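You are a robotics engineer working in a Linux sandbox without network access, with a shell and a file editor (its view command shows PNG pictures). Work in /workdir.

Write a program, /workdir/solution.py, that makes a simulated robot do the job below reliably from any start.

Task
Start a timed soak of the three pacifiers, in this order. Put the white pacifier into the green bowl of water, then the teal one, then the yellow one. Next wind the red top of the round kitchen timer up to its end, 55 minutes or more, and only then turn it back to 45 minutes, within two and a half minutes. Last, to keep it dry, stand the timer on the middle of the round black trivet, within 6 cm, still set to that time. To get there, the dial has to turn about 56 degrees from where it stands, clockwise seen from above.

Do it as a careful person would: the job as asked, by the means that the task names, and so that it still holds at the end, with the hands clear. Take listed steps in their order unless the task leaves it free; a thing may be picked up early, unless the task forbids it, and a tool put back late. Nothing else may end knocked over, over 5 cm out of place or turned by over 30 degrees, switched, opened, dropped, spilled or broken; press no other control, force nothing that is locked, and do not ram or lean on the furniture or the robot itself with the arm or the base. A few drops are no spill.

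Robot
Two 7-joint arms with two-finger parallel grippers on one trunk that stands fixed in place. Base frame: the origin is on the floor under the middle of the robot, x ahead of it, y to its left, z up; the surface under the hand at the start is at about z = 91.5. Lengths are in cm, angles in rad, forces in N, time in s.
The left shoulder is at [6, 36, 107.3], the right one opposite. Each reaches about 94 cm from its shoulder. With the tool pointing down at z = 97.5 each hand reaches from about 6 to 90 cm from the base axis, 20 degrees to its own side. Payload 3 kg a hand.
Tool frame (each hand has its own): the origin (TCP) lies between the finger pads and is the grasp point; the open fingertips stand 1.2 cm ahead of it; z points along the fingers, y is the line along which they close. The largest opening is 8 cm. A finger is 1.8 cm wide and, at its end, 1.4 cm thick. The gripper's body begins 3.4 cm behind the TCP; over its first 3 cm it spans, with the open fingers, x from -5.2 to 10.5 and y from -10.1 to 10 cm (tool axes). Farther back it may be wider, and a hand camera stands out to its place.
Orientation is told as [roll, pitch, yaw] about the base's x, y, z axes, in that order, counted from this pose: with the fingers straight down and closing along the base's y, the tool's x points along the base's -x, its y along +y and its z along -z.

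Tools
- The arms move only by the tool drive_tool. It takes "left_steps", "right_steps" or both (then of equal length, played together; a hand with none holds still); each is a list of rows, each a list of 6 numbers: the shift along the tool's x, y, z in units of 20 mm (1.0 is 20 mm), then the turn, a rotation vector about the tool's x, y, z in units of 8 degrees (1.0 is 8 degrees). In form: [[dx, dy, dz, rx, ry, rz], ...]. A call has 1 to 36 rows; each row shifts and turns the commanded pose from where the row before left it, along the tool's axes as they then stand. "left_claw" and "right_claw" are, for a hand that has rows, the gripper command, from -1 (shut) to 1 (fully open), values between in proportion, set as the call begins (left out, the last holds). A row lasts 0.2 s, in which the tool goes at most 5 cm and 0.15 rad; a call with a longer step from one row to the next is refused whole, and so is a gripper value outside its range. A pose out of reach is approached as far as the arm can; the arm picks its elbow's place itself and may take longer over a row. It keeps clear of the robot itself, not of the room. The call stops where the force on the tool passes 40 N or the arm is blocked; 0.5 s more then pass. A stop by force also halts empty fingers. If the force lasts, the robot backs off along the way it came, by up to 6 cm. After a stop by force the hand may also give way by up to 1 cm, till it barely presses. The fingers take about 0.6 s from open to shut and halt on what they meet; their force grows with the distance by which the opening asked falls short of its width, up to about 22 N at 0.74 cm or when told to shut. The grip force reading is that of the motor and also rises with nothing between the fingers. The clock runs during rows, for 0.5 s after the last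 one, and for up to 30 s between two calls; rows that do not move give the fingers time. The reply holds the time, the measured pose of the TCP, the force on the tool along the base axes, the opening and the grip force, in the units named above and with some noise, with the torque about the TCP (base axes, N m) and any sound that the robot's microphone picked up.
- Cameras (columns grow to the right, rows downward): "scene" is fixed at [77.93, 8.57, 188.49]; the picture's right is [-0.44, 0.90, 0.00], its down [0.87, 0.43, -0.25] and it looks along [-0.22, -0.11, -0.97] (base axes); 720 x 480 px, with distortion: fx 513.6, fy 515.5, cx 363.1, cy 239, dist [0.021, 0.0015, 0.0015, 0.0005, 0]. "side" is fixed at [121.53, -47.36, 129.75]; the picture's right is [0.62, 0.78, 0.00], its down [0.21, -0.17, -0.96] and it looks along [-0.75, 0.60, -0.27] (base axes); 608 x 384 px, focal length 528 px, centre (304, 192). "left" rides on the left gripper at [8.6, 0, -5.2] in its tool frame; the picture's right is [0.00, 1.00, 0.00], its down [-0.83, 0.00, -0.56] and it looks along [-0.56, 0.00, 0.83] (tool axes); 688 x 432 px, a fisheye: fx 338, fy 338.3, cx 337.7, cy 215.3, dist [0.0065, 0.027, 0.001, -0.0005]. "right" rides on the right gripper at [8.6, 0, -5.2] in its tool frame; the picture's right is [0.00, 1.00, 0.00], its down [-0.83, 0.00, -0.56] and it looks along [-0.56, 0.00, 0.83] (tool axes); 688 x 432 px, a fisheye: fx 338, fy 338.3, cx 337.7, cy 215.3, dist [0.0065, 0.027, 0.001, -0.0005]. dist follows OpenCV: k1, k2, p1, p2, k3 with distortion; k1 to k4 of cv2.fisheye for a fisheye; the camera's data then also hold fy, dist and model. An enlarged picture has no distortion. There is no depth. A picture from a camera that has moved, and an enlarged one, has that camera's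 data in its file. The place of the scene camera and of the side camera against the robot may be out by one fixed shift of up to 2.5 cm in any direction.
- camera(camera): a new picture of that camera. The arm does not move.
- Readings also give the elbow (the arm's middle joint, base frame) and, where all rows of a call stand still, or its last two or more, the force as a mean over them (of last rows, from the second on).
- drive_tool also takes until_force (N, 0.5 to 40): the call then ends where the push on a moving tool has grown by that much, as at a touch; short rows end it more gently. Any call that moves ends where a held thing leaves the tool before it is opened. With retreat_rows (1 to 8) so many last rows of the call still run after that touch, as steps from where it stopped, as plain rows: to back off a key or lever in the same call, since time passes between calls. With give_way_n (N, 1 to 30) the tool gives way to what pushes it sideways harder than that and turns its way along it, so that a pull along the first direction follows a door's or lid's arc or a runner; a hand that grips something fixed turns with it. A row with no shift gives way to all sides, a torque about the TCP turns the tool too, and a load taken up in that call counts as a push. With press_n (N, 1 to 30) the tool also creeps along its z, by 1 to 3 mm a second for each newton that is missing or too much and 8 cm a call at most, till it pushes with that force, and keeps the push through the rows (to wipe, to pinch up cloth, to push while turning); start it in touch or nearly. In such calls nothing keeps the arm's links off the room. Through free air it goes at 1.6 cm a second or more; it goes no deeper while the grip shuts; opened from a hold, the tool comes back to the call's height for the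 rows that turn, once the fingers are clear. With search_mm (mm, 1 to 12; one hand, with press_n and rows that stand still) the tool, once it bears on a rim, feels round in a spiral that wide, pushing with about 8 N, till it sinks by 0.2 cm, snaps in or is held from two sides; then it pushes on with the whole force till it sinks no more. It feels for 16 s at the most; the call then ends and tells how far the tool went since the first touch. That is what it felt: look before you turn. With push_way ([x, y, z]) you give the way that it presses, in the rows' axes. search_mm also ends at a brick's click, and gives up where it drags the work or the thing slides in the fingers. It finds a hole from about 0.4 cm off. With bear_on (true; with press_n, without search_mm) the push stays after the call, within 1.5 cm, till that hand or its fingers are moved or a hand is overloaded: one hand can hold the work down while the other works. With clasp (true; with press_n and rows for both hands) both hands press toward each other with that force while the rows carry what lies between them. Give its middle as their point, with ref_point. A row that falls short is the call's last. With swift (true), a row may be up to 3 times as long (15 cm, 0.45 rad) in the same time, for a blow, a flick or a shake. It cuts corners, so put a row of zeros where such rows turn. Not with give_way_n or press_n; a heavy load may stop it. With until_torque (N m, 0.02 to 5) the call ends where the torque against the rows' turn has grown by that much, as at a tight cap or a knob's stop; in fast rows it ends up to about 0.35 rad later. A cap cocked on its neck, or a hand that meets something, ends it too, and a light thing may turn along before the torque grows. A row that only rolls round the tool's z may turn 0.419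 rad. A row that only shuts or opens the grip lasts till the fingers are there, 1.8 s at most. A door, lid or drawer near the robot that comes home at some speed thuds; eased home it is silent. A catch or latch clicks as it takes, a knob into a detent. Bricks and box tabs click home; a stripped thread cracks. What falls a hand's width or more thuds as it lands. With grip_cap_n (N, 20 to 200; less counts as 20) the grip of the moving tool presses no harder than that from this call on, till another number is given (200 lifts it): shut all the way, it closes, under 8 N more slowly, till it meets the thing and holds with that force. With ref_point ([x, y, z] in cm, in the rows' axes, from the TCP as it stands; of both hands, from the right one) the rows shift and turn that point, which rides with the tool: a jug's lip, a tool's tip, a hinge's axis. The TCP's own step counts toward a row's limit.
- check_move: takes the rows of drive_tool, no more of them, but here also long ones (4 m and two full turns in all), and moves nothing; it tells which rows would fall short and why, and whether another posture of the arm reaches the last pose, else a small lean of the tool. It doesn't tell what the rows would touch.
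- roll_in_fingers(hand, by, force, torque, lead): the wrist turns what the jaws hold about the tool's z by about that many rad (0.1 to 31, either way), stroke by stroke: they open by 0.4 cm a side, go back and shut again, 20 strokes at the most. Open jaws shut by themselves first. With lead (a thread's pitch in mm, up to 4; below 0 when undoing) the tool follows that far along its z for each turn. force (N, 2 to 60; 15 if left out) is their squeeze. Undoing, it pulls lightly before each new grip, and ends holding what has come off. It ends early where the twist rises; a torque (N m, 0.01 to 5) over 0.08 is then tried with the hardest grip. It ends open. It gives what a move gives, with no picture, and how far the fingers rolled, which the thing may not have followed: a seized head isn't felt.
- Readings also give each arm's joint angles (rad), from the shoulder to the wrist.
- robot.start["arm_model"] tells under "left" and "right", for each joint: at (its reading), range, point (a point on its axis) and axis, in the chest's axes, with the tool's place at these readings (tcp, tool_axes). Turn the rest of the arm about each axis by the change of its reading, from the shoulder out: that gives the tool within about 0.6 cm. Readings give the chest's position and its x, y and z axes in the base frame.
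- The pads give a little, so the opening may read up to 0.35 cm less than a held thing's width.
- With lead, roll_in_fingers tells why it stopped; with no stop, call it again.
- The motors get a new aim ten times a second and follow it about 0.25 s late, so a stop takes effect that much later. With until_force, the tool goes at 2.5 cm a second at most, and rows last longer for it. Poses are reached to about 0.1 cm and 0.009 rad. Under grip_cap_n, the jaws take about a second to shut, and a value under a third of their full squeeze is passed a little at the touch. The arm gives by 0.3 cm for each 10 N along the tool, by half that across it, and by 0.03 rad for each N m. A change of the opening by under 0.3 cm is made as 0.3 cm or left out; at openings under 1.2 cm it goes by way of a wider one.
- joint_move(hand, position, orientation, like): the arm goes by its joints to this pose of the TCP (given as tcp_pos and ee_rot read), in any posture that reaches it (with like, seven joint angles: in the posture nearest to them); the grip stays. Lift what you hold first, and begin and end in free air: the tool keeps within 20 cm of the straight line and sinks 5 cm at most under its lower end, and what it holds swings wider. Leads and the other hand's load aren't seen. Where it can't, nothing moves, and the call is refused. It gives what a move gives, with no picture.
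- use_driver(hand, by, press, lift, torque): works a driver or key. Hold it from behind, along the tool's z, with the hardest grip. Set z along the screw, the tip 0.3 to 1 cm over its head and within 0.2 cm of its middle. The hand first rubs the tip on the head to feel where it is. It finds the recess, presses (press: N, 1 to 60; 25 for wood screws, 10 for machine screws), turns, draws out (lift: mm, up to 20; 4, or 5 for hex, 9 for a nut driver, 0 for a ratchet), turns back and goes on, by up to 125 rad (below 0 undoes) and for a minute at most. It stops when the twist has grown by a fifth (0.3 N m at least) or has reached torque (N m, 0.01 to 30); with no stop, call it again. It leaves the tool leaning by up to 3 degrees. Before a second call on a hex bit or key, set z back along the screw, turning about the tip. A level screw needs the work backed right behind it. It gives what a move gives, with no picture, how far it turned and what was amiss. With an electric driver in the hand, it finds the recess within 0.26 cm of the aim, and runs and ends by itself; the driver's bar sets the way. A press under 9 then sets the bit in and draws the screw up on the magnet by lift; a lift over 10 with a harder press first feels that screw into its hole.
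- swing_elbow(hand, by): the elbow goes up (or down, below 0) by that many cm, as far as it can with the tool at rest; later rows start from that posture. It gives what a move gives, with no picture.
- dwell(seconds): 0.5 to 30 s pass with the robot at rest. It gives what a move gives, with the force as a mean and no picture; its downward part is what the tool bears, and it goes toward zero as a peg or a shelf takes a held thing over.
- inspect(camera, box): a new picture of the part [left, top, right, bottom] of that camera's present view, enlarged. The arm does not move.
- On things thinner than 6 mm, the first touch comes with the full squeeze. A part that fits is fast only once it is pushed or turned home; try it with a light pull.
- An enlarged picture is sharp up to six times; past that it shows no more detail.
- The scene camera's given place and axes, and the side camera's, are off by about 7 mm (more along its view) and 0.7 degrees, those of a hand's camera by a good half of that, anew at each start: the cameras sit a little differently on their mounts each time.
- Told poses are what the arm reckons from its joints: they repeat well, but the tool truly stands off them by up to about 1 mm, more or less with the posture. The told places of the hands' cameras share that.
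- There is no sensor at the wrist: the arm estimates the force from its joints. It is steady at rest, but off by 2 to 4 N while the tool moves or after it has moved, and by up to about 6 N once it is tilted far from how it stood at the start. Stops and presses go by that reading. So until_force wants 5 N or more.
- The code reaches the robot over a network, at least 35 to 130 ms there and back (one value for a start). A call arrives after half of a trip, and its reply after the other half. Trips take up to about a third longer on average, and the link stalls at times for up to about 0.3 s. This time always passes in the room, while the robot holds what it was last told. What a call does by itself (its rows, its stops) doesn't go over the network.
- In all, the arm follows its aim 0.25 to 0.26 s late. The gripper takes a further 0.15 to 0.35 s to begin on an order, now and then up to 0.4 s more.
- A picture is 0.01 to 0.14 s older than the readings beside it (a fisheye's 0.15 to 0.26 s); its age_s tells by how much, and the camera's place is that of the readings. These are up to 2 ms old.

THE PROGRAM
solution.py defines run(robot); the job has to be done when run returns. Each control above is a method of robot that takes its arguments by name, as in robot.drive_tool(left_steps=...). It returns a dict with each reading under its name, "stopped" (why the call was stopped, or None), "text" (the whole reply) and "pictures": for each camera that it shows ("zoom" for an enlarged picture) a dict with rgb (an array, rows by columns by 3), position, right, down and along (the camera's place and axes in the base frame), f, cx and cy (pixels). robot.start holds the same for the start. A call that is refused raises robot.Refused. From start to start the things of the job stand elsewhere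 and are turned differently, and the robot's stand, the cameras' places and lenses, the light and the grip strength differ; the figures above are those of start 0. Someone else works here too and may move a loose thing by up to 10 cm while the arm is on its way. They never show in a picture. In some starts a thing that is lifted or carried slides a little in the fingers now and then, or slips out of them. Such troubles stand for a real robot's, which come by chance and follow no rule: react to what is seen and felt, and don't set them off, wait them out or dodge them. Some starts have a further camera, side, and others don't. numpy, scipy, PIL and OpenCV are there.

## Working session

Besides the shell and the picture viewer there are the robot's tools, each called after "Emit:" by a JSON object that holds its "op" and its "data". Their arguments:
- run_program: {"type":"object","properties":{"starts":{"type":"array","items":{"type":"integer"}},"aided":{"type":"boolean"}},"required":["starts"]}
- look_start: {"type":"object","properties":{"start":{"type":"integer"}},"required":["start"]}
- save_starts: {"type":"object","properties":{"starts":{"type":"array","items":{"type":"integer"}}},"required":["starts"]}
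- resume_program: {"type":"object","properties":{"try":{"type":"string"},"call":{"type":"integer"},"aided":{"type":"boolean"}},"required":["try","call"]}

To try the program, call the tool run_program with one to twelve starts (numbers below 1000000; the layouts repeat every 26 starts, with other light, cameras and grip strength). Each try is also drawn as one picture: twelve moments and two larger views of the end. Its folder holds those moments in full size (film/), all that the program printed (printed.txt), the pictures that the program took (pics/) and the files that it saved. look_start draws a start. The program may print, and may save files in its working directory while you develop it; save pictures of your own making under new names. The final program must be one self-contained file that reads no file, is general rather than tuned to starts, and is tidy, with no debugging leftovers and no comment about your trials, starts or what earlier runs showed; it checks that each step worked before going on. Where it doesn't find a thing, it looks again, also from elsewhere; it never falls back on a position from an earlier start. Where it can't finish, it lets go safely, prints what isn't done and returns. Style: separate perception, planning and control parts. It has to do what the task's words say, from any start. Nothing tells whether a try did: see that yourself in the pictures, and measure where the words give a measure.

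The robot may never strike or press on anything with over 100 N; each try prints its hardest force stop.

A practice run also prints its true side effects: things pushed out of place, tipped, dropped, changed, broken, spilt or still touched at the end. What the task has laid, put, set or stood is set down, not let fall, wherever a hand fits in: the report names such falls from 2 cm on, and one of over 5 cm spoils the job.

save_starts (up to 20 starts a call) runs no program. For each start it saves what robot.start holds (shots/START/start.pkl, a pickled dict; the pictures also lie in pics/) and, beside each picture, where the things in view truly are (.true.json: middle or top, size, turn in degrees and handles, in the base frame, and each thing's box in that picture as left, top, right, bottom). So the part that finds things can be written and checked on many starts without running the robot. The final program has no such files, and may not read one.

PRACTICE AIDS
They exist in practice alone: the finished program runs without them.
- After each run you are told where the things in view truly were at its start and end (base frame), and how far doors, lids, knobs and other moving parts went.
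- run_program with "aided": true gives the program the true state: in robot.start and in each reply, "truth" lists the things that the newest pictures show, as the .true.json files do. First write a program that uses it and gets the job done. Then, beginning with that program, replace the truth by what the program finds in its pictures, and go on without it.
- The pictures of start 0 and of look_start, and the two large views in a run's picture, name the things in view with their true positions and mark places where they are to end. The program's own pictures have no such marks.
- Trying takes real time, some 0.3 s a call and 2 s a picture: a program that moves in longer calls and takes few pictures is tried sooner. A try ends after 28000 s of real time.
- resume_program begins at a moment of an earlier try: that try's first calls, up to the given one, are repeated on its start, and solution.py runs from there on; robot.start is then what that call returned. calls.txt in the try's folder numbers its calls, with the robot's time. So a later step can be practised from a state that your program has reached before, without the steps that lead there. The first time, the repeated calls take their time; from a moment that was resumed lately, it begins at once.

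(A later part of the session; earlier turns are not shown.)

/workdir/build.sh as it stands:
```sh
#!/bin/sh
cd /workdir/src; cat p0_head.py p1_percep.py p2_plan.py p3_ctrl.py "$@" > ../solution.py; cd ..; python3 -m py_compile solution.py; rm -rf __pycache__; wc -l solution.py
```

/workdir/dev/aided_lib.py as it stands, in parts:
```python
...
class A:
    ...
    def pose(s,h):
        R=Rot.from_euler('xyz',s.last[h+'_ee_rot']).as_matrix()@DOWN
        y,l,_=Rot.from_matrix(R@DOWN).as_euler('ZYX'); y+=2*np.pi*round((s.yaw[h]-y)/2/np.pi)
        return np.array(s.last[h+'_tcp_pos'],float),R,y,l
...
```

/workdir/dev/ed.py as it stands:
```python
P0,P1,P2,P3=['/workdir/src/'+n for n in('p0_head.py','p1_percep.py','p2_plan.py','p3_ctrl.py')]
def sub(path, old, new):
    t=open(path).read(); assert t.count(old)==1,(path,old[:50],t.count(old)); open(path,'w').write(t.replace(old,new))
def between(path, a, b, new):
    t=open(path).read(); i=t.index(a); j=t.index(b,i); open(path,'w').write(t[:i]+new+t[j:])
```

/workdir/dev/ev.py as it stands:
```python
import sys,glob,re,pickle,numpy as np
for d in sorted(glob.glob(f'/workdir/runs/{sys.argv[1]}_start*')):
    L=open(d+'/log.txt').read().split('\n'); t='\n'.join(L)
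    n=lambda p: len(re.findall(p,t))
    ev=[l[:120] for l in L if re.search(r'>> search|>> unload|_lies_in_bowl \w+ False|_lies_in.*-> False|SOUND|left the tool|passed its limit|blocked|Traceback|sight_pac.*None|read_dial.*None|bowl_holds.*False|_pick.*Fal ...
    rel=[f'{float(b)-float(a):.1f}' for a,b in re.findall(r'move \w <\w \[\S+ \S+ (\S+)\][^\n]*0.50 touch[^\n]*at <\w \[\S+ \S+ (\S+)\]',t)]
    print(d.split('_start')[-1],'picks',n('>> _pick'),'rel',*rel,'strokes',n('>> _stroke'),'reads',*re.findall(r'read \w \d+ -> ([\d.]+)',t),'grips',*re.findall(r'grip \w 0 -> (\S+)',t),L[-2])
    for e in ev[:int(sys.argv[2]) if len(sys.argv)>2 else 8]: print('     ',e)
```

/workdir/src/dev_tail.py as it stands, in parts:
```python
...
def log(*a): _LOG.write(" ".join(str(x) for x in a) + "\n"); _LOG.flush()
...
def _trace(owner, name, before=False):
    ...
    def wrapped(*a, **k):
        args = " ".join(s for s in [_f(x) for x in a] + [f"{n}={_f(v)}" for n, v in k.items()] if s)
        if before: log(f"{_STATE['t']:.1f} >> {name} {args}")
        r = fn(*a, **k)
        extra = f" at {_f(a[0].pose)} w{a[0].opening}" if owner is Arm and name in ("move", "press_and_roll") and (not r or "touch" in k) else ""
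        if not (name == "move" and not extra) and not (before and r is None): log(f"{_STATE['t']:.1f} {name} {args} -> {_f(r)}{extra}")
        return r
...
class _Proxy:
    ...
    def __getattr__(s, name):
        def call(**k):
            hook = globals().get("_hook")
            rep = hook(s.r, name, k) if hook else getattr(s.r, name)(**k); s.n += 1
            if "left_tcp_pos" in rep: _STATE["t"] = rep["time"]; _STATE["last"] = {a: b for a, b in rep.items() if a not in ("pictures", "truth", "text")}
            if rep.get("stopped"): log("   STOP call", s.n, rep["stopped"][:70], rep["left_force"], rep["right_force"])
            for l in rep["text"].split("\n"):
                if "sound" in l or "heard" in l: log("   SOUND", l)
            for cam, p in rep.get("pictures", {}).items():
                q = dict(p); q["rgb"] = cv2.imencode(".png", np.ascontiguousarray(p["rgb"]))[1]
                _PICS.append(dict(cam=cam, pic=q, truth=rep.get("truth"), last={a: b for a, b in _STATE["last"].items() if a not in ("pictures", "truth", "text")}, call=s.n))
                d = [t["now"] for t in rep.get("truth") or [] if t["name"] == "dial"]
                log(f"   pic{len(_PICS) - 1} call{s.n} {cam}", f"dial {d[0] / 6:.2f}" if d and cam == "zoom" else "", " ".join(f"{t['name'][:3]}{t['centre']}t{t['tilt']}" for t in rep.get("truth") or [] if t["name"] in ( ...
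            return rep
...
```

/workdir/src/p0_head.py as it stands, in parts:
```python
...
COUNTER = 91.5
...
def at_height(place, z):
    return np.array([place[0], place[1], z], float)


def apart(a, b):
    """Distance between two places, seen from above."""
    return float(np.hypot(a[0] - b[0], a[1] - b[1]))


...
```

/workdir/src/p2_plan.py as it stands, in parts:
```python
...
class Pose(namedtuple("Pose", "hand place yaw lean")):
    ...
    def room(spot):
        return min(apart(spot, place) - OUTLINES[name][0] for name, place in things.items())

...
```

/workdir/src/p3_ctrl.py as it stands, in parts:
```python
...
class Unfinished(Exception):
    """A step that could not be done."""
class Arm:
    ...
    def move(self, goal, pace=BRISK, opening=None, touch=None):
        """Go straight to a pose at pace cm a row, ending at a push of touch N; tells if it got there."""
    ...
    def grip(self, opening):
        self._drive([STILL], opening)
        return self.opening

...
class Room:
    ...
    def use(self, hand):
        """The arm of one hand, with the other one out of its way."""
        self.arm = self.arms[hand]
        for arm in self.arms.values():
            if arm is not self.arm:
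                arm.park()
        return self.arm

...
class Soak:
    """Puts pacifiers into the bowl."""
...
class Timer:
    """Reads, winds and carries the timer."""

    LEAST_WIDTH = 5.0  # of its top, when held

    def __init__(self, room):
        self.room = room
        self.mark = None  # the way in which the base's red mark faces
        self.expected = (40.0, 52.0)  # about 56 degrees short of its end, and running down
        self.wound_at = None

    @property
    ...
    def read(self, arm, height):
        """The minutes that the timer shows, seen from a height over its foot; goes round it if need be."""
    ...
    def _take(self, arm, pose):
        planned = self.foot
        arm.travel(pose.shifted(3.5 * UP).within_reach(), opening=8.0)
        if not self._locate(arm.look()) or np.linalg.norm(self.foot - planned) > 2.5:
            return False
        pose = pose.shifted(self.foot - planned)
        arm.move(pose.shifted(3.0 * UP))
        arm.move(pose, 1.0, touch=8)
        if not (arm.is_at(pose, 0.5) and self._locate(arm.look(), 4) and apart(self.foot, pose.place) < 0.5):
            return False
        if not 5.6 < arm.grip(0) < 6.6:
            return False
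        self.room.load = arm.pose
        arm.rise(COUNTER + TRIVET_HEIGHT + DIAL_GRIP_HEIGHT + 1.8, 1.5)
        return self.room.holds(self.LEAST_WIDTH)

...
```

Emit:
{"op": "run_program", "data": {"starts": [36,18,45,52,53,55,57,58,61,65], "aided": true}}

```text
start 36: the program ran to its end; ended at 191 s after 135 calls; force stops 0; side effects: none; picture: runs/016_start36/film.png
truly, at the start (base frame, cm): pacifier middle [65.0, -13.4, 93.5], turned 0.0 degrees; cereal bowl middle [86.3, -14.6, 94.3], turned 102.0 degrees; pacifier middle [81.0, 1.6, 93.5], turned 0.0 degrees; pacifier middle [63.0, -23.4, 93.5], turned 0.0 degrees; dial middle [68.0, 2.0, 96.3], turned to 289.3 degrees (shut 0.0, open 355.0); kitchen timer middle [68.0, 2.0, 93.2], turned 0.0 degrees; trivet top [68.0, 21.0, 93.3], turned 0.0 degrees; bottle teat middle [70.5, 37.0, 105.1], turned 0.0 degrees; trivet middle [68.0, 21.0, 92.4], turned 0.0 degrees; baby bottle middle [70.5, 37.0, 97.6], turned 0.0 degrees; paper towel middle [51.2, -54.5, 91.6], its own corners [[39.0, -51.0, 91.5], [53.4, -67.0, 91.5], [63.4, -58.0, 91.7], [49.0, -42.0, 91.5]], 100% lying open
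truly, at the end (base frame, cm): pacifier middle [85.2, -13.8, 94.6], turned -20.0 degrees; cereal bowl middle [86.3, -14.7, 94.3], turned 103.0 degrees; pacifier middle [87.2, -11.4, 94.7], turned -5.0 degrees; pacifier middle [87.6, -16.4, 94.7], turned 2.0 degrees; dial middle [68.1, 20.7, 98.1], turned to 265.9 degrees (shut 0.0, open 355.0); kitchen timer middle [68.1, 20.7, 95.0], turned 6.0 degrees; trivet top [68.0, 21.0, 93.3], turned 0.0 degrees; bottle teat middle [70.5, 37.0, 105.1], turned 0.0 degrees; paper towel middle [51.2, -54.5, 91.6], its own corners [[39.0, -51.0, 91.5], [53.4, -67.0, 91.5], [63.4, -58.0, 91.7], [49.0, -42.0, 91.5]], 100% lying open; baby bottle middle [70.5, 37.0, 97.6], turned 0.0 degrees; muffin middle [69.9, -55.5, 95.4]; trivet middle [68.0, 21.0, 92.4], turned 0.0 degrees
truly, parts that move: dial turns from 0 (shut) to 355 (open) degrees: 289.3 at the start, 265.9 to 349.2 on the way, 265.9 at the end; muffin box lid turns from 0 (shut) to 150 (open) degrees: -0 at the start, -0 to -0 on the way, -0 at the end
done: put the white pacifier into the bowl
done: put the teal pacifier into the bowl
done: put the yellow pacifier into the bowl
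done: set the timer
done: stand the timer on the trivet

start 18: the program ran to its end; ended at 146 s after 104 calls; force stops 0; side effects: none; picture: runs/016_start18/film.png
truly, at the start (base frame, cm): pacifier middle [65.0, -13.4, 93.5], turned 0.0 degrees; cereal bowl middle [84.4, -15.1, 94.3], turned 107.0 degrees; pacifier middle [81.0, 1.6, 93.5], turned 0.0 degrees; pacifier middle [63.0, -23.4, 93.5], turned 0.0 degrees; dial middle [68.0, 2.0, 96.3], turned to 289.3 degrees (shut 0.0, open 355.0); kitchen timer middle [68.0, 2.0, 93.2], turned 0.0 degrees; trivet top [68.0, 21.0, 93.3], turned 0.0 degrees; bottle teat middle [70.5, 37.0, 105.1], turned 0.0 degrees; trivet middle [68.0, 21.0, 92.4], turned 0.0 degrees; baby bottle middle [70.5, 37.0, 97.6], turned 0.0 degrees; walnut middle [84.2, 18.5, 93.0], turned -180.0 degrees; walnut middle [85.2, 15.6, 93.0], turned -6.0 degrees; cookie middle [85.1, 33.8, 94.4], turned 120.0 degrees; muffin box lid middle [80.1, -47.0, 98.4], turned to -0.0 degrees (shut 0.0, open 150.0); nut tub lid middle [89.5, 17.0, 96.4], turned 20.0 degrees; cookie middle [85.1, 33.8, 93.4], turned -120.0 degrees
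truly, at the end (base frame, cm): pacifier middle [83.2, -12.9, 94.5], turned -4.0 degrees; cereal bowl middle [84.4, -15.1, 94.3], turned 107.0 degrees; pacifier middle [87.2, -16.1, 94.6], turned -24.0 degrees; pacifier middle [84.1, -17.6, 94.9], turned 5.0 degrees; dial middle [67.9, 20.8, 98.1], turned to 269.1 degrees (shut 0.0, open 355.0); kitchen timer middle [67.9, 20.8, 95.0], turned 15.0 degrees; trivet top [68.0, 21.0, 93.3], turned 0.0 degrees; bottle teat middle [70.5, 37.0, 105.1], turned 0.0 degrees; paper towel middle [51.2, -54.5, 91.6], its own corners [[39.0, -51.0, 91.5], [53.4, -67.0, 91.5], [63.4, -58.0, 91.7], [49.0, -42.0, 91.5]], 100% lying open; baby bottle middle [70.5, 37.0, 97.6], turned 0.0 degrees; muffin middle [69.9, -55.5, 95.4]; trivet middle [68.0, 21.0, 92.4], turned 0.0 degrees
truly, parts that move: dial turns from 0 (shut) to 355 (open) degrees: 289.3 at the start, 269.1 to 349 on the way, 269.1 at the end; muffin box lid turns from 0 (shut) to 150 (open) degrees: -0 at the start, -0 to -0 on the way, -0 at the end
done: put the white pacifier into the bowl
done: put the teal pacifier into the bowl
done: put the yellow pacifier into the bowl
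done: set the timer
done: stand the timer on the trivet

start 45: the program ran to its end; ended at 150 s after 106 calls; force stops 0; side effects: none; picture: runs/016_start45/film.png
truly, at the start (base frame, cm): pacifier middle [60.0, -8.4, 93.5], turned 0.0 degrees; cereal bowl middle [83.2, -6.4, 94.3], turned 173.0 degrees; pacifier middle [76.0, 6.6, 93.5], turned 0.0 degrees; pacifier middle [58.0, -18.4, 93.5], turned 0.0 degrees; dial middle [63.0, 7.0, 96.3], turned to 289.3 degrees (shut 0.0, open 355.0); kitchen timer middle [63.0, 7.0, 93.2], turned 0.0 degrees; trivet top [63.0, 26.0, 93.3], turned 0.0 degrees; bottle teat middle [65.5, 42.0, 105.1], turned 0.0 degrees; trivet middle [63.0, 26.0, 92.4], turned 0.0 degrees; baby bottle middle [65.5, 42.0, 97.6], turned 0.0 degrees; muffin middle [69.0, -43.6, 95.4]; muffin box lid middle [75.1, -42.0, 98.4], turned to -0.0 degrees (shut 0.0, open 150.0); walnut middle [79.2, 23.5, 93.0], turned -180.0 degrees; paper towel middle [46.2, -49.5, 91.6], its own corners [[34.0, -46.0, 91.5], [48.4, -62.0, 91.5], [58.4, -53.0, 91.7], [44.0, -37.0, 91.5]], 100% lying open; walnut middle [80.2, 20.6, 93.0], turned -6.0 degrees; cookie middle [80.1, 38.8, 94.4], turned 120.0 degrees
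truly, at the end (base frame, cm): pacifier middle [82.0, -4.9, 94.4], turned -16.0 degrees; cereal bowl middle [83.2, -6.4, 94.3], turned 173.0 degrees; pacifier middle [86.4, -5.8, 94.4], turned -38.0 degrees; pacifier middle [83.3, -8.8, 94.8], turned -3.0 degrees; dial middle [63.0, 25.8, 98.1], turned to 274.7 degrees (shut 0.0, open 355.0); kitchen timer middle [63.0, 25.8, 95.0], turned 18.0 degrees; trivet top [63.0, 26.0, 93.3], turned 0.0 degrees; bottle teat middle [65.5, 42.0, 105.1], turned 0.0 degrees; paper towel middle [46.2, -49.5, 91.6], its own corners [[34.0, -46.0, 91.5], [48.4, -62.0, 91.5], [58.4, -53.0, 91.7], [44.0, -37.0, 91.5]], 100% lying open; baby bottle middle [65.5, 42.0, 97.6], turned 0.0 degrees; muffin middle [64.9, -50.5, 95.4]; trivet middle [63.0, 26.0, 92.4], turned 0.0 degrees; muffin middle [69.0, -43.6, 95.4]; muffin box lid middle [75.1, -42.0, 98.4], turned to -0.0 degrees (shut 0.0, open 150.0)
truly, parts that move: dial turns from 0 (shut) to 355 (open) degrees: 289.3 at the start, 274.7 to 346.7 on the way, 274.7 at the end; muffin box lid turns from 0 (shut) to 150 (open) degrees: -0 at the start, -0 to -0 on the way, -0 at the end
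done: put the white pacifier into the bowl
done: put the teal pacifier into the bowl
done: put the yellow pacifier into the bowl
done: set the timer
done: stand the timer on the trivet

start 52: the program ran to its end; ended at 166 s after 116 calls; force stops 0; side effects: none; picture: runs/016_start52/film.png
truly, at the start (base frame, cm): pacifier middle [65.0, -8.4, 93.5], turned 0.0 degrees; cereal bowl middle [82.4, -9.8, 94.3], turned -125.0 degrees; pacifier middle [81.0, 6.6, 93.5], turned 0.0 degrees; pacifier middle [63.0, -18.4, 93.5], turned 0.0 degrees; dial middle [68.0, 7.0, 96.3], turned to 289.3 degrees (shut 0.0, open 355.0); kitchen timer middle [68.0, 7.0, 93.2], turned 0.0 degrees; trivet top [68.0, 26.0, 93.3], turned 0.0 degrees; bottle teat middle [70.5, 42.0, 105.1], turned 0.0 degrees; trivet middle [68.0, 26.0, 92.4], turned 0.0 degrees; baby bottle middle [70.5, 42.0, 97.6], turned 0.0 degrees; walnut middle [84.2, 23.5, 93.0], turned -180.0 degrees; cookie middle [85.1, 38.8, 94.4], turned 120.0 degrees; cookie middle [85.1, 38.8, 93.4], turned -120.0 degrees; walnut middle [85.2, 20.6, 93.0], turned -6.0 degrees; nut tub lid middle [89.5, 22.0, 96.4], turned 20.0 degrees; walnut middle [87.1, 24.5, 93.0], turned 81.0 degrees
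truly, at the end (base frame, cm): pacifier middle [85.3, -11.6, 94.4], turned -9.0 degrees; cereal bowl middle [82.4, -9.8, 94.3], turned -125.0 degrees; pacifier middle [80.8, -8.2, 94.7], turned 15.0 degrees; pacifier middle [79.9, -11.4, 94.7], turned 18.0 degrees; dial middle [68.2, 25.8, 98.1], turned to 272.2 degrees (shut 0.0, open 355.0); kitchen timer middle [68.2, 25.8, 95.0], turned 17.0 degrees; trivet top [68.0, 26.0, 93.3], turned 0.0 degrees; bottle teat middle [70.5, 42.0, 105.1], turned 0.0 degrees; paper towel middle [51.2, -49.5, 91.6], its own corners [[39.0, -46.0, 91.5], [53.4, -62.0, 91.5], [63.4, -53.0, 91.7], [49.0, -37.0, 91.5]], 100% lying open; baby bottle middle [70.5, 42.0, 97.6], turned 0.0 degrees; muffin middle [69.9, -50.5, 95.4]; trivet middle [68.0, 26.0, 92.4], turned 0.0 degrees; muffin middle [74.0, -43.6, 95.4]
truly, parts that move: dial turns from 0 (shut) to 355 (open) degrees: 289.3 at the start, 272.2 to 347.7 on the way, 272.2 at the end; muffin box lid turns from 0 (shut) to 150 (open) degrees: -0 at the start, -0 to -0 on the way, -0 at the end
done: put the white pacifier into the bowl
done: put the teal pacifier into the bowl
done: put the yellow pacifier into the bowl
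done: set the timer
done: stand the timer on the trivet

start 53: the program ran to its end; ended at 146 s after 103 calls; force stops 0; side effects: none; picture: runs/016_start53/film.png
truly, at the start (base frame, cm): pacifier middle [70.0, -18.4, 93.5], turned 0.0 degrees; cereal bowl middle [92.9, -21.6, 94.3], turned 99.0 degrees; pacifier middle [86.0, -3.4, 93.5], turned 0.0 degrees; pacifier middle [68.0, -28.4, 93.5], turned 0.0 degrees; dial middle [73.0, -3.0, 96.3], turned to 289.2 degrees (shut 0.0, open 355.0); kitchen timer middle [73.0, -3.0, 93.2], turned 0.0 degrees; trivet top [73.0, 16.0, 93.3], turned 0.0 degrees; bottle teat middle [75.5, 32.0, 105.1], turned 0.0 degrees; baby bottle middle [75.5, 32.0, 97.6], turned 0.0 degrees; trivet middle [73.0, 16.0, 92.4], turned 0.0 degrees; walnut middle [89.2, 13.5, 93.0], turned -180.0 degrees; cookie middle [90.1, 28.8, 94.4], turned 120.0 degrees; cookie middle [90.1, 28.8, 93.4], turned -120.0 degrees; walnut middle [90.2, 10.6, 93.0], turned -6.0 degrees; nut tub lid middle [94.5, 12.0, 96.4], turned 20.0 degrees; cookie middle [90.1, 28.8, 92.4], turned 0.0 degrees
truly, at the end (base frame, cm): pacifier middle [89.9, -21.9, 94.6], turned -7.0 degrees; cereal bowl middle [92.9, -21.6, 94.3], turned 100.0 degrees; pacifier middle [92.0, -19.3, 94.4], turned -4.0 degrees; pacifier middle [94.0, -23.7, 94.7], turned 10.0 degrees; dial middle [73.0, 16.0, 98.1], turned to 272.6 degrees (shut 0.0, open 355.0); kitchen timer middle [73.0, 16.0, 95.0], turned 13.0 degrees; trivet top [73.0, 16.0, 93.3], turned 0.0 degrees; bottle teat middle [75.5, 32.0, 105.1], turned 0.0 degrees; paper towel middle [56.2, -59.5, 91.6], its own corners [[44.0, -56.0, 91.5], [58.4, -72.0, 91.5], [68.4, -63.0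, 91.7], [54.0, -47.0, 91.5]], 100% lying open; baby bottle middle [75.5, 32.0, 97.6], turned 0.0 degrees
truly, parts that move: dial turns from 0 (shut) to 355 (open) degrees: 289.2 at the start, 272.6 to 345.1 on the way, 272.6 at the end; muffin box lid turns from 0 (shut) to 150 (open) degrees: -0 at the start, -0 to -0 on the way, -0 at the end
done: put the white pacifier into the bowl
done: put the teal pacifier into the bowl
done: put the yellow pacifier into the bowl
done: set the timer
done: stand the timer on the trivet

start 55: the program ran to its end; ended at 165 s after 124 calls; force stops 0; side effects: none; picture: runs/016_start55/film.png
truly, at the start (base frame, cm): pacifier middle [65.0, -8.4, 93.5], turned 0.0 degrees; cereal bowl middle [83.1, -8.0, 94.3], turned 148.0 degrees; pacifier middle [81.0, 6.6, 93.5], turned 0.0 degrees; pacifier middle [63.0, -18.4, 93.5], turned 0.0 degrees; dial middle [68.0, 7.0, 96.3], turned to 289.3 degrees (shut 0.0, open 355.0); kitchen timer middle [68.0, 7.0, 93.2], turned 0.0 degrees; trivet top [68.0, 26.0, 93.3], turned 0.0 degrees; bottle teat middle [70.5, 42.0, 105.1], turned 0.0 degrees; trivet middle [68.0, 26.0, 92.4], turned 0.0 degrees; baby bottle middle [70.5, 42.0, 97.6], turned 0.0 degrees; walnut middle [84.2, 23.5, 93.0], turned -180.0 degrees; muffin middle [74.0, -43.6, 95.4]; muffin box lid middle [80.1, -42.0, 98.4], turned to -0.0 degrees (shut 0.0, open 150.0); walnut middle [85.2, 20.6, 93.0], turned -6.0 degrees; paper towel middle [51.2, -49.5, 91.6], its own corners [[39.0, -46.0, 91.5], [53.4, -62.0, 91.5], [63.4, -53.0, 91.7], [49.0, -37.0, 91.5]], 100% lying open; cookie middle [85.1, 38.8, 94.4], turned 120.0 degrees
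truly, at the end (base frame, cm): pacifier middle [82.6, -8.2, 94.6], turned -36.0 degrees; cereal bowl middle [83.1, -8.0, 94.3], turned 148.0 degrees; pacifier middle [85.3, -9.4, 94.4], turned -27.0 degrees; pacifier middle [83.9, -4.8, 94.6], turned 25.0 degrees; dial middle [68.1, 26.0, 98.1], turned to 271.2 degrees (shut 0.0, open 355.0); kitchen timer middle [68.1, 26.0, 95.0], turned 15.0 degrees; trivet top [68.0, 26.0, 93.3], turned 0.0 degrees; bottle teat middle [70.5, 42.0, 105.1], turned 0.0 degrees; paper towel middle [51.2, -49.5, 91.6], its own corners [[39.0, -46.0, 91.5], [53.4, -62.0, 91.5], [63.4, -53.0, 91.7], [49.0, -37.0, 91.5]], 100% lying open; baby bottle middle [70.5, 42.0, 97.6], turned 0.0 degrees; muffin middle [69.9, -50.5, 95.4]; trivet middle [68.0, 26.0, 92.4], turned 0.0 degrees; muffin middle [74.0, -43.6, 95.4]
truly, parts that move: dial turns from 0 (shut) to 355 (open) degrees: 289.3 at the start, 271.2 to 347.5 on the way, 271.2 at the end; muffin box lid turns from 0 (shut) to 150 (open) degrees: -0 at the start, -0 to -0 on the way, -0 at the end
done: put the white pacifier into the bowl
done: put the teal pacifier into the bowl
done: put the yellow pacifier into the bowl
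done: set the timer
done: stand the timer on the trivet

start 57: the program ran to its end; ended at 158 s after 112 calls; force stops 0; side effects: none; picture: runs/016_start57/film.png
truly, at the start (base frame, cm): pacifier middle [65.0, -13.4, 93.5], turned 0.0 degrees; cereal bowl middle [84.9, -14.4, 94.3], turned -156.0 degrees; pacifier middle [81.0, 1.6, 93.5], turned 0.0 degrees; pacifier middle [63.0, -23.4, 93.5], turned 0.0 degrees; dial middle [68.0, 2.0, 96.3], turned to 289.2 degrees (shut 0.0, open 355.0); kitchen timer middle [68.0, 2.0, 93.2], turned 0.0 degrees; trivet top [67.3, 16.0, 93.3], turned -176.0 degrees; bottle teat middle [70.5, 37.0, 105.1], turned 0.0 degrees; baby bottle middle [70.5, 37.0, 97.6], turned 0.0 degrees; trivet middle [67.3, 16.0, 92.4], turned -176.0 degrees; walnut middle [84.2, 18.5, 93.0], turned -180.0 degrees; cookie middle [85.1, 33.8, 94.4], turned 120.0 degrees; nut tub lid middle [89.5, 17.0, 96.4], turned 20.0 degrees; muffin box lid middle [80.1, -47.0, 98.4], turned to -0.0 degrees (shut 0.0, open 150.0); walnut middle [85.2, 15.6, 93.0], turned -6.0 degrees; cookie middle [85.1, 33.8, 93.4], turned -120.0 degrees
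truly, at the end (base frame, cm): pacifier middle [84.0, -12.4, 94.4], turned -2.0 degrees; cereal bowl middle [84.9, -14.4, 94.3], turned -156.0 degrees; pacifier middle [87.6, -15.8, 94.5], turned -37.0 degrees; pacifier middle [81.9, -14.3, 94.5], turned 3.0 degrees; dial middle [67.3, 16.0, 98.1], turned to 274.4 degrees (shut 0.0, open 355.0); kitchen timer middle [67.3, 16.0, 95.0], turned 11.0 degrees; trivet top [67.3, 16.0, 93.3], turned -176.0 degrees; bottle teat middle [70.5, 37.0, 105.1], turned 0.0 degrees; paper towel middle [51.2, -54.5, 91.6], its own corners [[39.0, -51.0, 91.5], [53.4, -67.0, 91.5], [63.4, -58.0, 91.7], [49.0, -42.0, 91.5]], 100% lying open; baby bottle middle [70.5, 37.0, 97.6], turned 0.0 degrees; muffin middle [69.9, -55.5, 95.4]
truly, parts that move: dial turns from 0 (shut) to 355 (open) degrees: 289.2 at the start, 274.4 to 345.7 on the way, 274.4 at the end; muffin box lid turns from 0 (shut) to 150 (open) degrees: -0 at the start, -0 to -0 on the way, -0 at the end
done: put the white pacifier into the bowl
done: put the teal pacifier into the bowl
done: put the yellow pacifier into the bowl
done: set the timer
done: stand the timer on the trivet

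start 58: the program ran to its end; ended at 154 s after 110 calls; force stops 0; side effects: none; picture: runs/016_start58/film.png
truly, at the start (base frame, cm): pacifier middle [60.0, -13.4, 93.5], turned 0.0 degrees; cereal bowl middle [72.4, -16.7, 94.3], turned 85.0 degrees; pacifier middle [76.0, 1.6, 93.5], turned 0.0 degrees; pacifier middle [58.0, -23.4, 93.5], turned 0.0 degrees; dial middle [63.0, 2.0, 96.3], turned to 289.3 degrees (shut 0.0, open 355.0); kitchen timer middle [63.0, 2.0, 93.2], turned 0.0 degrees; trivet top [63.0, 21.0, 93.3], turned 0.0 degrees; bottle teat middle [65.5, 37.0, 105.1], turned 0.0 degrees; trivet middle [63.0, 21.0, 92.4], turned 0.0 degrees; baby bottle middle [65.5, 37.0, 97.6], turned 0.0 degrees; muffin box lid middle [75.1, -47.0, 98.4], turned to -0.0 degrees (shut 0.0, open 150.0); muffin middle [69.0, -48.6, 95.4]; walnut middle [79.2, 18.5, 93.0], turned -180.0 degrees; nut tub lid middle [84.5, 17.0, 96.4], turned 20.0 degrees; walnut middle [80.2, 15.6, 93.0], turned -6.0 degrees; cookie middle [80.1, 33.8, 94.4], turned 120.0 degrees
truly, at the end (base frame, cm): pacifier middle [73.2, -16.0, 94.4], turned -11.0 degrees; cereal bowl middle [72.4, -16.7, 94.3], turned 85.0 degrees; pacifier middle [70.1, -15.1, 94.5], turned -9.0 degrees; pacifier middle [72.3, -19.2, 94.9], turned 11.0 degrees; dial middle [63.1, 20.9, 98.1], turned to 272.0 degrees (shut 0.0, open 355.0); kitchen timer middle [63.1, 20.9, 95.0], turned 16.0 degrees; trivet top [63.0, 21.0, 93.3], turned 0.0 degrees; bottle teat middle [65.5, 37.0, 105.1], turned 0.0 degrees; paper towel middle [46.2, -54.5, 91.6], its own corners [[34.0, -51.0, 91.5], [48.4, -67.0, 91.5], [58.4, -58.0, 91.7], [44.0, -42.0, 91.5]], 100% lying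 open; baby bottle middle [65.5, 37.0, 97.6], turned 0.0 degrees; muffin middle [64.9, -55.5, 95.4]; muffin middle [69.0, -48.6, 95.4]; trivet middle [63.0, 21.0, 92.4], turned 0.0 degrees; muffin box lid middle [75.1, -47.0, 98.4], turned to -0.0 degrees (shut 0.0, open 150.0)
truly, parts that move: dial turns from 0 (shut) to 355 (open) degrees: 289.3 at the start, 272 to 348 on the way, 272 at the end; muffin box lid turns from 0 (shut) to 150 (open) degrees: -0 at the start, -0 to -0 on the way, -0 at the end
done: put the white pacifier into the bowl
done: put the teal pacifier into the bowl
done: put the yellow pacifier into the bowl
done: set the timer
done: stand the timer on the trivet

start 61: the program ran to its end; ended at 158 s after 114 calls; force stops 0; side effects: none; picture: runs/016_start61/film.png
truly, at the start (base frame, cm): pacifier middle [65.0, -13.4, 93.5], turned 0.0 degrees; cereal bowl middle [86.4, -14.4, 94.3], turned 26.0 degrees; pacifier middle [81.0, 1.6, 93.5], turned 0.0 degrees; pacifier middle [63.0, -23.4, 93.5], turned 0.0 degrees; dial middle [68.0, 2.0, 96.3], turned to 289.2 degrees (shut 0.0, open 355.0); kitchen timer middle [68.0, 2.0, 93.2], turned 0.0 degrees; trivet top [68.0, 21.0, 93.3], turned 0.0 degrees; bottle teat middle [70.5, 37.0, 105.1], turned 0.0 degrees; trivet middle [68.0, 21.0, 92.4], turned 0.0 degrees; muffin box lid middle [80.1, -47.0, 98.4], turned to -0.0 degrees (shut 0.0, open 150.0); muffin middle [74.0, -48.6, 95.4]; baby bottle middle [70.5, 37.0, 97.6], turned 0.0 degrees; muffin middle [89.8, -39.1, 95.4]; muffin middle [69.9, -55.5, 95.4]; muffin middle [85.6, -46.0, 95.4]; muffin box middle [80.0, -47.0, 93.5], turned 59.0 degrees
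truly, at the end (base frame, cm): pacifier middle [84.2, -13.8, 94.7], turned -1.0 degrees; cereal bowl middle [86.4, -14.4, 94.3], turned 26.0 degrees; pacifier middle [89.2, -13.4, 94.4], turned -38.0 degrees; pacifier middle [86.1, -16.8, 94.7], turned 12.0 degrees; dial middle [68.1, 20.8, 98.1], turned to 271.5 degrees (shut 0.0, open 355.0); kitchen timer middle [68.1, 20.8, 95.0], turned 11.0 degrees; trivet top [68.0, 21.0, 93.3], turned 0.0 degrees; bottle teat middle [70.5, 37.0, 105.1], turned 0.0 degrees; paper towel middle [51.2, -54.5, 91.6], its own corners [[39.0, -51.0, 91.5], [53.4, -67.0, 91.5], [63.4, -58.0, 91.7], [49.0, -42.0, 91.5]], 100% lying open; baby bottle middle [70.5, 37.0, 97.6], turned 0.0 degrees; muffin middle [69.9, -55.5, 95.4]; trivet middle [68.0, 21.0, 92.4], turned 0.0 degrees
truly, parts that move: dial turns from 0 (shut) to 355 (open) degrees: 289.2 at the start, 271.5 to 347.4 on the way, 271.5 at the end; muffin box lid turns from 0 (shut) to 150 (open) degrees: -0 at the start, -0 to -0 on the way, -0 at the end
done: put the white pacifier into the bowl
done: put the teal pacifier into the bowl
done: put the yellow pacifier into the bowl
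done: set the timer
done: stand the timer on the trivet

start 65: the program ran to its end; ended at 162 s after 122 calls; force stops 0; side effects: none; picture: runs/016_start65/film.png
truly, at the start (base frame, cm): pacifier middle [65.0, -13.4, 93.5], turned 0.0 degrees; cereal bowl middle [76.4, -13.1, 94.3], turned 92.0 degrees; pacifier middle [81.0, 1.6, 93.5], turned 0.0 degrees; pacifier middle [63.0, -23.4, 93.5], turned 0.0 degrees; dial middle [68.0, 2.0, 96.3], turned to 289.2 degrees (shut 0.0, open 355.0); kitchen timer middle [68.0, 2.0, 93.2], turned 0.0 degrees; trivet top [68.0, 21.0, 93.3], turned 0.0 degrees; bottle teat middle [70.5, 37.0, 105.1], turned 0.0 degrees; muffin box lid middle [80.1, -47.0, 98.4], turned to -0.0 degrees (shut 0.0, open 150.0); muffin middle [74.0, -48.6, 95.4]; baby bottle middle [70.5, 37.0, 97.6], turned 0.0 degrees; trivet middle [68.0, 21.0, 92.4], turned 0.0 degrees; muffin middle [69.9, -55.5, 95.4]; muffin box middle [80.0, -47.0, 93.5], turned 59.0 degrees; muffin middle [85.6, -46.0, 95.4]; muffin middle [89.8, -39.1, 95.4]
truly, at the end (base frame, cm): pacifier middle [74.7, -11.4, 94.4], turned -20.0 degrees; cereal bowl middle [76.4, -13.0, 94.3], turned 92.0 degrees; pacifier middle [78.0, -12.1, 94.5], turned 13.0 degrees; pacifier middle [76.1, -15.2, 94.7], turned 18.0 degrees; dial middle [68.0, 20.7, 98.1], turned to 270.9 degrees (shut 0.0, open 355.0); kitchen timer middle [68.0, 20.7, 95.0], turned 6.0 degrees; trivet top [68.0, 21.0, 93.3], turned 0.0 degrees; bottle teat middle [70.5, 37.0, 105.1], turned 0.0 degrees; paper towel middle [51.2, -54.5, 91.6], its own corners [[39.0, -51.0, 91.5], [53.4, -67.0, 91.5], [63.4, -58.0, 91.7], [49.0, -42.0, 91.5]], 100% lying open; baby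 bottle middle [70.5, 37.0, 97.6], turned 0.0 degrees; muffin middle [69.9, -55.5, 95.4]; trivet middle [68.0, 21.0, 92.4], turned 0.0 degrees
truly, parts that move: dial turns from 0 (shut) to 355 (open) degrees: 289.2 at the start, 270.9 to 349.2 on the way, 270.9 at the end; muffin box lid turns from 0 (shut) to 150 (open) degrees: -0 at the start, -0 to -0 on the way, -0 at the end
done: put the white pacifier into the bowl
done: put the teal pacifier into the bowl
done: put the yellow pacifier into the bowl
done: set the timer
done: stand the timer on the trivet
```

```bash
cd /workdir/dev && python3 ev.py 016 6 | cut -c1-190; cat mv.py; cp ../src -r ../src_bak2
```

```text
18 picks 3 rel 0.9 0.4 1.0 strokes 2 reads 46.61 58.02 45.17 44.91 grips 1.02 0.99 0.92 6.12 END 145.7 cpu 4.9
36 picks 3 rel 0.9 1.0 0.6 strokes 2 reads 46.62 58.10 45.37 44.34 grips 0.86 0.86 0.81 6.11 6.08 6.08 END 191.2 cpu 5.8
         STOP call 94 stopped in row 4 (left hand): the held thing left the tool; the comman [0.4, -0.3, -0.5] [1.2, -0.3, -0.
      131.2 move l <l [68.19 2.02 100.10] y1.33 l0.00> 1.50 -> False at <l [68.18 2.02 100.12] y1.33 l0.00> w5.1
      137.1 >> search timer
      147.4 _carry  -> False
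         STOP call 111 stopped in row 4 (left hand): the held thing left the tool; the comman [1.5, -0.4, -0.7] [2.1, -1.3, -1
      164.3 move l <l [69.16 1.89 100.10] y1.34 l0.01> 1.50 -> False at <l [69.13 1.90 100.00] y1.34 l0.01> w4.06
45 picks 3 rel 0.9 0.5 1.6 strokes 2 reads 46.60 57.68 46.08 45.88 grips 0.95 0.97 0.94 6.08 END 150.2 cpu 5.1
52 picks 3 rel 0.7 0.4 2.5 2.5 0.9 strokes 2 reads 46.38 57.84 45.77 45.36 grips 0.90 0.78 0.86 6.08 END 166.2 cpu 5.3
53 picks 3 rel 0.6 0.7 1.1 strokes 2 reads 46.58 57.47 45.71 45.52 grips 0.94 0.96 0.86 6.08 END 145.5 cpu 4.9
      106.8 move l <l [72.96 -3.05 99.90] y0.09 l-0.01> 1.00 -> False at <l [72.99 -2.88 99.27] y0.09 l-0.00> w5.2
      120.0 move l <l [73.07 -2.82 99.90] y1.30 l0.00> 1.00 -> False at <l [73.01 -2.84 99.29] y1.30 l0.01> w5.2
55 picks 3 rel 0.9 0.8 2.2 3.6 1.8 strokes 2 reads 46.31 57.81 45.65 45.32 grips 0.90 0.90 0.87 6.08 END 164.5 cpu 6.0
57 picks 3 rel 0.4 0.8 1.3 strokes 2 reads 46.45 57.49 46.06 45.79 grips 1.00 0.97 0.92 6.10 END 157.6 cpu 5.4
58 picks 3 rel 0.4 0.4 1.1 strokes 2 reads 46.51 57.94 45.67 45.38 grips 0.92 0.92 0.83 6.12 END 153.9 cpu 5.5
      65.3 bowl_holds [72.30 -16.63 97.10] teal -> False
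61 picks 3 rel 0.4 0.7 0.9 strokes 3 reads 46.54 46.39 57.81 45.57 45.34 grips 0.88 0.88 0.80 6.09 END 158.1 cpu 5.2
65 picks 3 rel 0.8 0.4 0.9 strokes 2 reads 46.58 58.03 45.64 45.22 grips 1.01 1.04 0.96 6.11 6.14 END 161.8 cpu 5.6
         STOP call 98 stopped in row 6 (left hand): the held thing left the tool; the comman [1.0, -0.4, 0.7] [1.3, -2.9, 1.7]
      135.1 move l <l [67.69 20.27 100.11] y1.58 l0.00> 2.00 None -> False at <l [67.75 11.30 100.05] y1.46 l0.00> w3.28
      138.2 _carry  -> False
import pickle,glob,sys,numpy as np
for f in sorted(glob.glob('/workdir/runs/%s*/pics.pkl'%(sys.argv[1] if len(sys.argv)>1 else ''))+(glob.glob('/workdir/runs/*/log.pkl') if len(sys.argv)<2 else [])):
    P=pickle.load(open(f,'rb')); last={}; ev=[]
    for i,p in enumerate(P):
        for t in p.get('truth') or []:
            if 'centre' not in t: continue
            c=np.array(t['centre']); n=t['name']
            if n=='pacifier': continue
            if n in last and np.linalg.norm(c-last[n])>1.0 and sum(u['name']==n for u in p['truth'])==1 and n not in('apple','banana'): ev.append(f"{n}@{i} {last[n]}->{c}")
            last[n]=c
    pac=[(t['centre'][2],t['tilt']) for p in P if p.get('truth') and sum(t['name']=='pacifier' for t in p['truth'])==3 for t in p['truth'] if t['name']=='pacifier'][-3:]
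    print(f.split('/')[-2],pac,[e for e in ev if 'timer' not in e][:4],sum('timer' in e for e in ev))
```

```bash
cd /workdir && sed -n '/>> _carry/,$p' runs/016_start36/log.txt | cut -c1-200; echo; sed -n '/>> _carry/,$p' runs/016_start65/log.txt | cut -c1-200 | head -32
```

```text
121.8 >> _carry 
   pic22 call89 left  pac[85.2, -13.8, 94.6]t48 pac[87.2, -11.4, 94.7]t43 pac[87.6, -16.4, 94.7]t15
125.1 fit_cap [68.09 1.72 91.50] -> ([68.15 1.97 91.50], 0.95)
125.1 fit_cap [67.63 -0.08 93.30] -> ([67.49 -0.78 93.30], 0.32)
128.1 move l <l [68.15 1.97 96.50] y1.33 l0.00> 1.00 touch=8 -> True at <l [68.18 2.02 96.46] y1.32 l0.00> w8.01
   pic23 call92 left  pac[85.2, -13.8, 94.6]t48 pac[87.2, -11.4, 94.7]t43 pac[87.6, -16.4, 94.7]t15
128.1 fit_cap [68.02 1.25 91.50] -> ([68.19 2.05 91.50], 0.71)
129.8 grip l 0 -> 6.11
   STOP call 94 stopped in row 4 (left hand): the held thing left the tool; the comman [0.4, -0.3, -0.5] [1.2, -0.3, -0.4]
131.2 move l <l [68.19 2.02 100.10] y1.33 l0.00> 1.50 -> False at <l [68.18 2.02 100.12] y1.33 l0.00> w5.1
135.5 grip l 8.00 -> 7.98
   pic24 call98 left  pac[85.2, -13.8, 94.6]t48 pac[87.2, -11.4, 94.7]t43 pac[87.6, -16.4, 94.7]t15
137.1 >> search timer
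   pic25 call102 left  pac[85.2, -13.8, 94.6]t48 pac[87.2, -11.4, 94.7]t43 pac[87.6, -16.4, 94.7]t15
147.4 find timer [67.93 20.30 91.50] 20 -> (([69.31 2.22 91.50], 1.00))
147.4 _carry  -> False
147.4 >> _carry 
   pic26 call106 left  pac[85.2, -13.8, 94.6]t48 pac[87.2, -11.4, 94.7]t43 pac[87.6, -16.4, 94.7]t15
158.0 fit_cap [69.14 1.67 91.50] -> ([69.20 1.91 91.50], 0.96)
158.0 fit_cap [68.73 -0.05 93.30] -> ([68.59 -0.71 93.30], 0.32)
160.9 move l <l [69.20 1.91 96.50] y1.34 l0.00> 1.00 touch=8 -> True at <l [69.16 1.91 96.56] y1.34 l-0.00> w7.98
   pic27 call109 left  pac[85.2, -13.8, 94.6]t48 pac[87.2, -11.4, 94.7]t43 pac[87.6, -16.4, 94.7]t15
160.9 fit_cap [69.05 1.22 91.50] -> ([69.19 1.96 91.50], 0.76)
162.7 grip l 0 -> 6.08
   STOP call 111 stopped in row 4 (left hand): the held thing left the tool; the comman [1.5, -0.4, -0.7] [2.1, -1.3, -1.6]
164.3 move l <l [69.16 1.89 100.10] y1.34 l0.01> 1.50 -> False at <l [69.13 1.90 100.00] y1.34 l0.01> w4.06
165.8 grip l 8.00 -> 8.01
   pic28 call114 left  pac[85.2, -13.8, 94.6]t48 pac[87.2, -11.4, 94.7]t43 pac[87.6, -16.4, 94.7]t15
167.4 fit_cap [70.46 1.13 91.50] -> ([70.55 1.32 91.50], 0.99)
167.4 fit_cap [70.08 0.29 93.30] -> ([69.72 0.49 93.30], 0.43)
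167.4 _carry  -> False
167.4 >> _carry 
   pic29 call117 left  pac[85.2, -13.8, 94.6]t48 pac[87.2, -11.4, 94.7]t43 pac[87.6, -16.4, 94.7]t15
170.0 fit_cap [70.48 1.10 91.50] -> ([70.52 1.34 91.50], 0.96)
170.0 fit_cap [70.02 -0.72 93.30] -> ([69.79 -1.38 93.30], 0.32)
173.0 move l <l [70.52 1.34 96.50] y1.34 l0.00> 1.00 touch=8 -> True at <l [70.49 1.36 96.52] y1.34 l0.00> w8.01
   pic30 call120 left  pac[85.2, -13.8, 94.6]t48 pac[87.2, -11.4, 94.7]t43 pac[87.6, -16.4, 94.7]t15
173.0 fit_cap [70.43 0.68 91.50] -> ([70.55 1.35 91.50], 0.77)
174.7 grip l 0 -> 6.08
   pic31 call124 left  pac[85.2, -13.8, 94.6]t48 pac[87.2, -11.4, 94.7]t43 pac[87.6, -16.4, 94.7]t15
178.8 find trivet [67.96 20.24 93.30] 13 -> (([68.06 20.97 93.30], 0.73))
   STOP call 125 stopped in row 8 (left hand): the force on the tool changed by as much [0.8, 0.1, -2.0] [1.4, 0.9, -2.9]
181.0 move l <l [68.06 20.97 97.70] y1.58 l0.00> 0.40 touch=5 -> False at <l [68.11 20.81 98.36] y1.59 l0.00> w6.08
   pic32 call126 left  pac[85.2, -13.8, 94.6]t48 pac[87.2, -11.4, 94.7]t43 pac[87.6, -16.4, 94.7]t15
181.0 find trivet [68.06 20.97 93.30] 13 -> (([68.11 21.05 93.30], 0.72))
182.0 grip l 8.00 -> 7.98
   pic33 call129 left  pac[85.2, -13.8, 94.6]t48 pac[87.2, -11.4, 94.7]t43 pac[87.6, -16.4, 94.7]t15
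183.7 fit_cap [68.18 21.73 91.50] -> ([68.60 21.63 91.50], 0.42)
183.7 fit_cap [68.17 20.64 93.30] -> ([68.17 20.85 93.30], 0.97)
183.7 _carry  -> True
183.7 >> read l 16
   pic34 call132 left  pac[85.2, -13.8, 94.6]t48 pac[87.2, -11.4, 94.7]t43 pac[87.6, -16.4, 94.7]t15
186.3 find trivet [68.11 21.05 93.30] 12 -> (([68.20 20.73 93.30], 0.81))
186.3 fit_cap [67.61 22.46 91.50] -> ([67.08 22.81 91.50], 0.51)
186.3 fit_cap [68.22 20.34 93.30] -> ([68.16 20.66 93.30], 0.93)
   pic35 call133 zoom dial 44.40 pac[85.2, -13.8, 94.6]t48 pac[87.2, -11.4, 94.7]t43 pac[87.6, -16.4, 94.7]t15
186.3 read_dial [68.16 20.66 93.30] (42.37, 47.37) -> (44.34, -1.46)
186.3 read l 16 -> 44.34
END 191.2 cpu 5.8

123.9 >> _carry 
   pic24 call92 left  pac[74.7, -11.4, 94.4]t67 pac[78.0, -12.1, 94.5]t55 pac[76.1, -15.2, 94.7]t29
127.3 fit_cap [67.97 1.81 91.50] -> ([68.01 2.04 91.50], 0.98)
127.3 fit_cap [67.50 -0.14 93.30] -> ([67.32 -0.82 93.30], 0.32)
130.4 move l <l [68.01 2.04 96.50] y1.33 l0.00> 1.00 touch=8 -> True at <l [67.93 2.04 96.60] y1.32 l0.00> w8.01
   pic25 call95 left  pac[74.7, -11.4, 94.4]t67 pac[78.0, -12.1, 94.5]t55 pac[76.1, -15.2, 94.7]t29
130.4 fit_cap [67.90 1.37 91.50] -> ([68.05 2.06 91.50], 0.77)
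132.2 grip l 0 -> 6.11
   STOP call 98 stopped in row 6 (left hand): the held thing left the tool; the comman [1.0, -0.4, 0.7] [1.3, -2.9, 1.7]
135.1 move l <l [67.69 20.27 100.11] y1.58 l0.00> 2.00 None -> False at <l [67.75 11.30 100.05] y1.46 l0.00> w3.28
136.6 grip l 8.00 -> 8.01
   pic26 call101 left  pac[74.7, -11.4, 94.4]t67 pac[78.0, -12.1, 94.5]t55 pac[76.1, -15.2, 94.7]t29
138.2 fit_cap [66.88 6.52 91.50] -> ([66.88 6.60 91.50], 1.00)
138.2 fit_cap [66.87 6.06 93.30] -> ([67.26 5.94 93.30], 0.40)
138.2 _carry  -> False
138.2 >> _carry 
   pic27 call104 left  pac[74.7, -11.4, 94.4]t67 pac[78.0, -12.1, 94.5]t55 pac[76.1, -15.2, 94.7]t29
140.9 fit_cap [66.82 6.47 91.50] -> ([66.86 6.68 91.50], 0.99)
140.9 fit_cap [66.48 4.51 93.30] -> ([66.45 3.83 93.30], 0.33)
143.9 move l <l [66.86 6.68 96.50] y1.38 l0.00> 1.00 touch=8 -> True at <l [66.82 6.66 96.54] y1.38 l0.00> w8.01
   pic28 call107 left  pac[74.7, -11.4, 94.4]t67 pac[78.0, -12.1, 94.5]t55 pac[76.1, -15.2, 94.7]t29
143.9 fit_cap [66.72 6.13 91.50] -> ([66.87 6.67 91.50], 0.81)
145.7 grip l 0 -> 6.14
   pic29 call111 left  pac[74.7, -11.4, 94.4]t67 pac[78.0, -12.1, 94.5]t55 pac[76.1, -15.2, 94.7]t29
149.2 find trivet [67.69 20.27 93.30] 13 -> (([68.09 20.93 93.30], 0.71))
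   STOP call 112 stopped in row 7 (left hand): the force on the tool changed by as much [-0.6, -0.9, 1.1] [2.0, -1.6, 1.1]
151.4 move l <l [68.09 20.93 97.70] y1.58 l0.00> 0.40 touch=5 -> False at <l [68.07 20.78 98.39] y1.58 l0.00> w6.14
   pic30 call113 left  pac[74.7, -11.4, 94.4]t67 pac[78.0, -12.1, 94.5]t55 pac[76.1, -15.2, 94.7]t29
151.4 find trivet [68.09 20.93 93.30] 13 -> (([68.00 21.08 93.30], 0.68))
152.7 grip l 8.00 -> 8.01
   pic31 call116 left  pac[74.7, -11.4, 94.4]t67 pac[78.0, -12.1, 94.5]t55 pac[76.1, -15.2, 94.7]t29
154.4 fit_cap [68.03 21.71 91.50] -> ([68.07 22.53 91.50], 0.45)
```

```bash
cd /workdir && cat > src/dev_drop2.py <<'E'

# ---- timer drop tests
_rng = np.random.default_rng()
_drops = dict(n=0)
_sd = Timer._set_down
def _dropping(self, arm, pose, goal, target):
    _drops["n"] += 1
    if _drops["n"] <= 4 and apart(arm.pose.place, goal) > 8:
        way = at_height(arm.pose.place - goal, 0); way /= np.linalg.norm(way)
        r = _rng.uniform(7.5, 11.5); z = arm.pose.place[2]
        arm.move(arm.pose._replace(place=at_height(goal + (r + 3) * way, z)), 2.0)
        arm.move(arm.pose._replace(place=at_height(goal + (r - 5) * way, z)), 2.0, opening=6.9); arm.grip(0)
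        log("   DROPPED at", round(r, 1))
        self.room.load = None; self.room.places["timer"] = at_height(arm.pose.place, COUNTER)
        return False
    return _sd(self, arm, pose, goal, target)
Timer._set_down = _dropping
Soak.put_in = lambda self, colour: None
_set = Timer.set
def _setting(self):
    if _drops["n"]: raise Unfinished("test ends")
    self.read(self.room.use("left"), 16)
Timer.set = _setting
E
python3 - <<'E'
import sys; sys.path.insert(0,'dev')
from ed import *
sub(P3,"LEAST_WIDTH = 5.0  # of its top, when held","LEAST_WIDTH = 5.6  # of its top, when held")
sub(P3,"if not 5.6 < arm.grip(0) < 6.6:","if not self.LEAST_WIDTH < arm.grip(0) < 6.6:")
sub('src/dev_tail.py','''w{a[0].opening}" if owner''','''w{a[0].opening}" + ("" if r or "touch" in k else " " + str(_STATE["last"][a[0].hand + "_joint angles"])) if owner''')
sub('src/dev_tail.py','''if t["name"] in ("pacifier", "kitchen timer") and t.get("tilt", 0) > 8))''','''if t["name"] == "pacifier" and t["tilt"] > 8 and t["centre"][2] < 94.2 or t["name"] == "kitchen timer" and t["tilt"] > 2))''')
E
./build.sh dev_tail.py dev_drop2.py
```

```text
1302 solution.py
```

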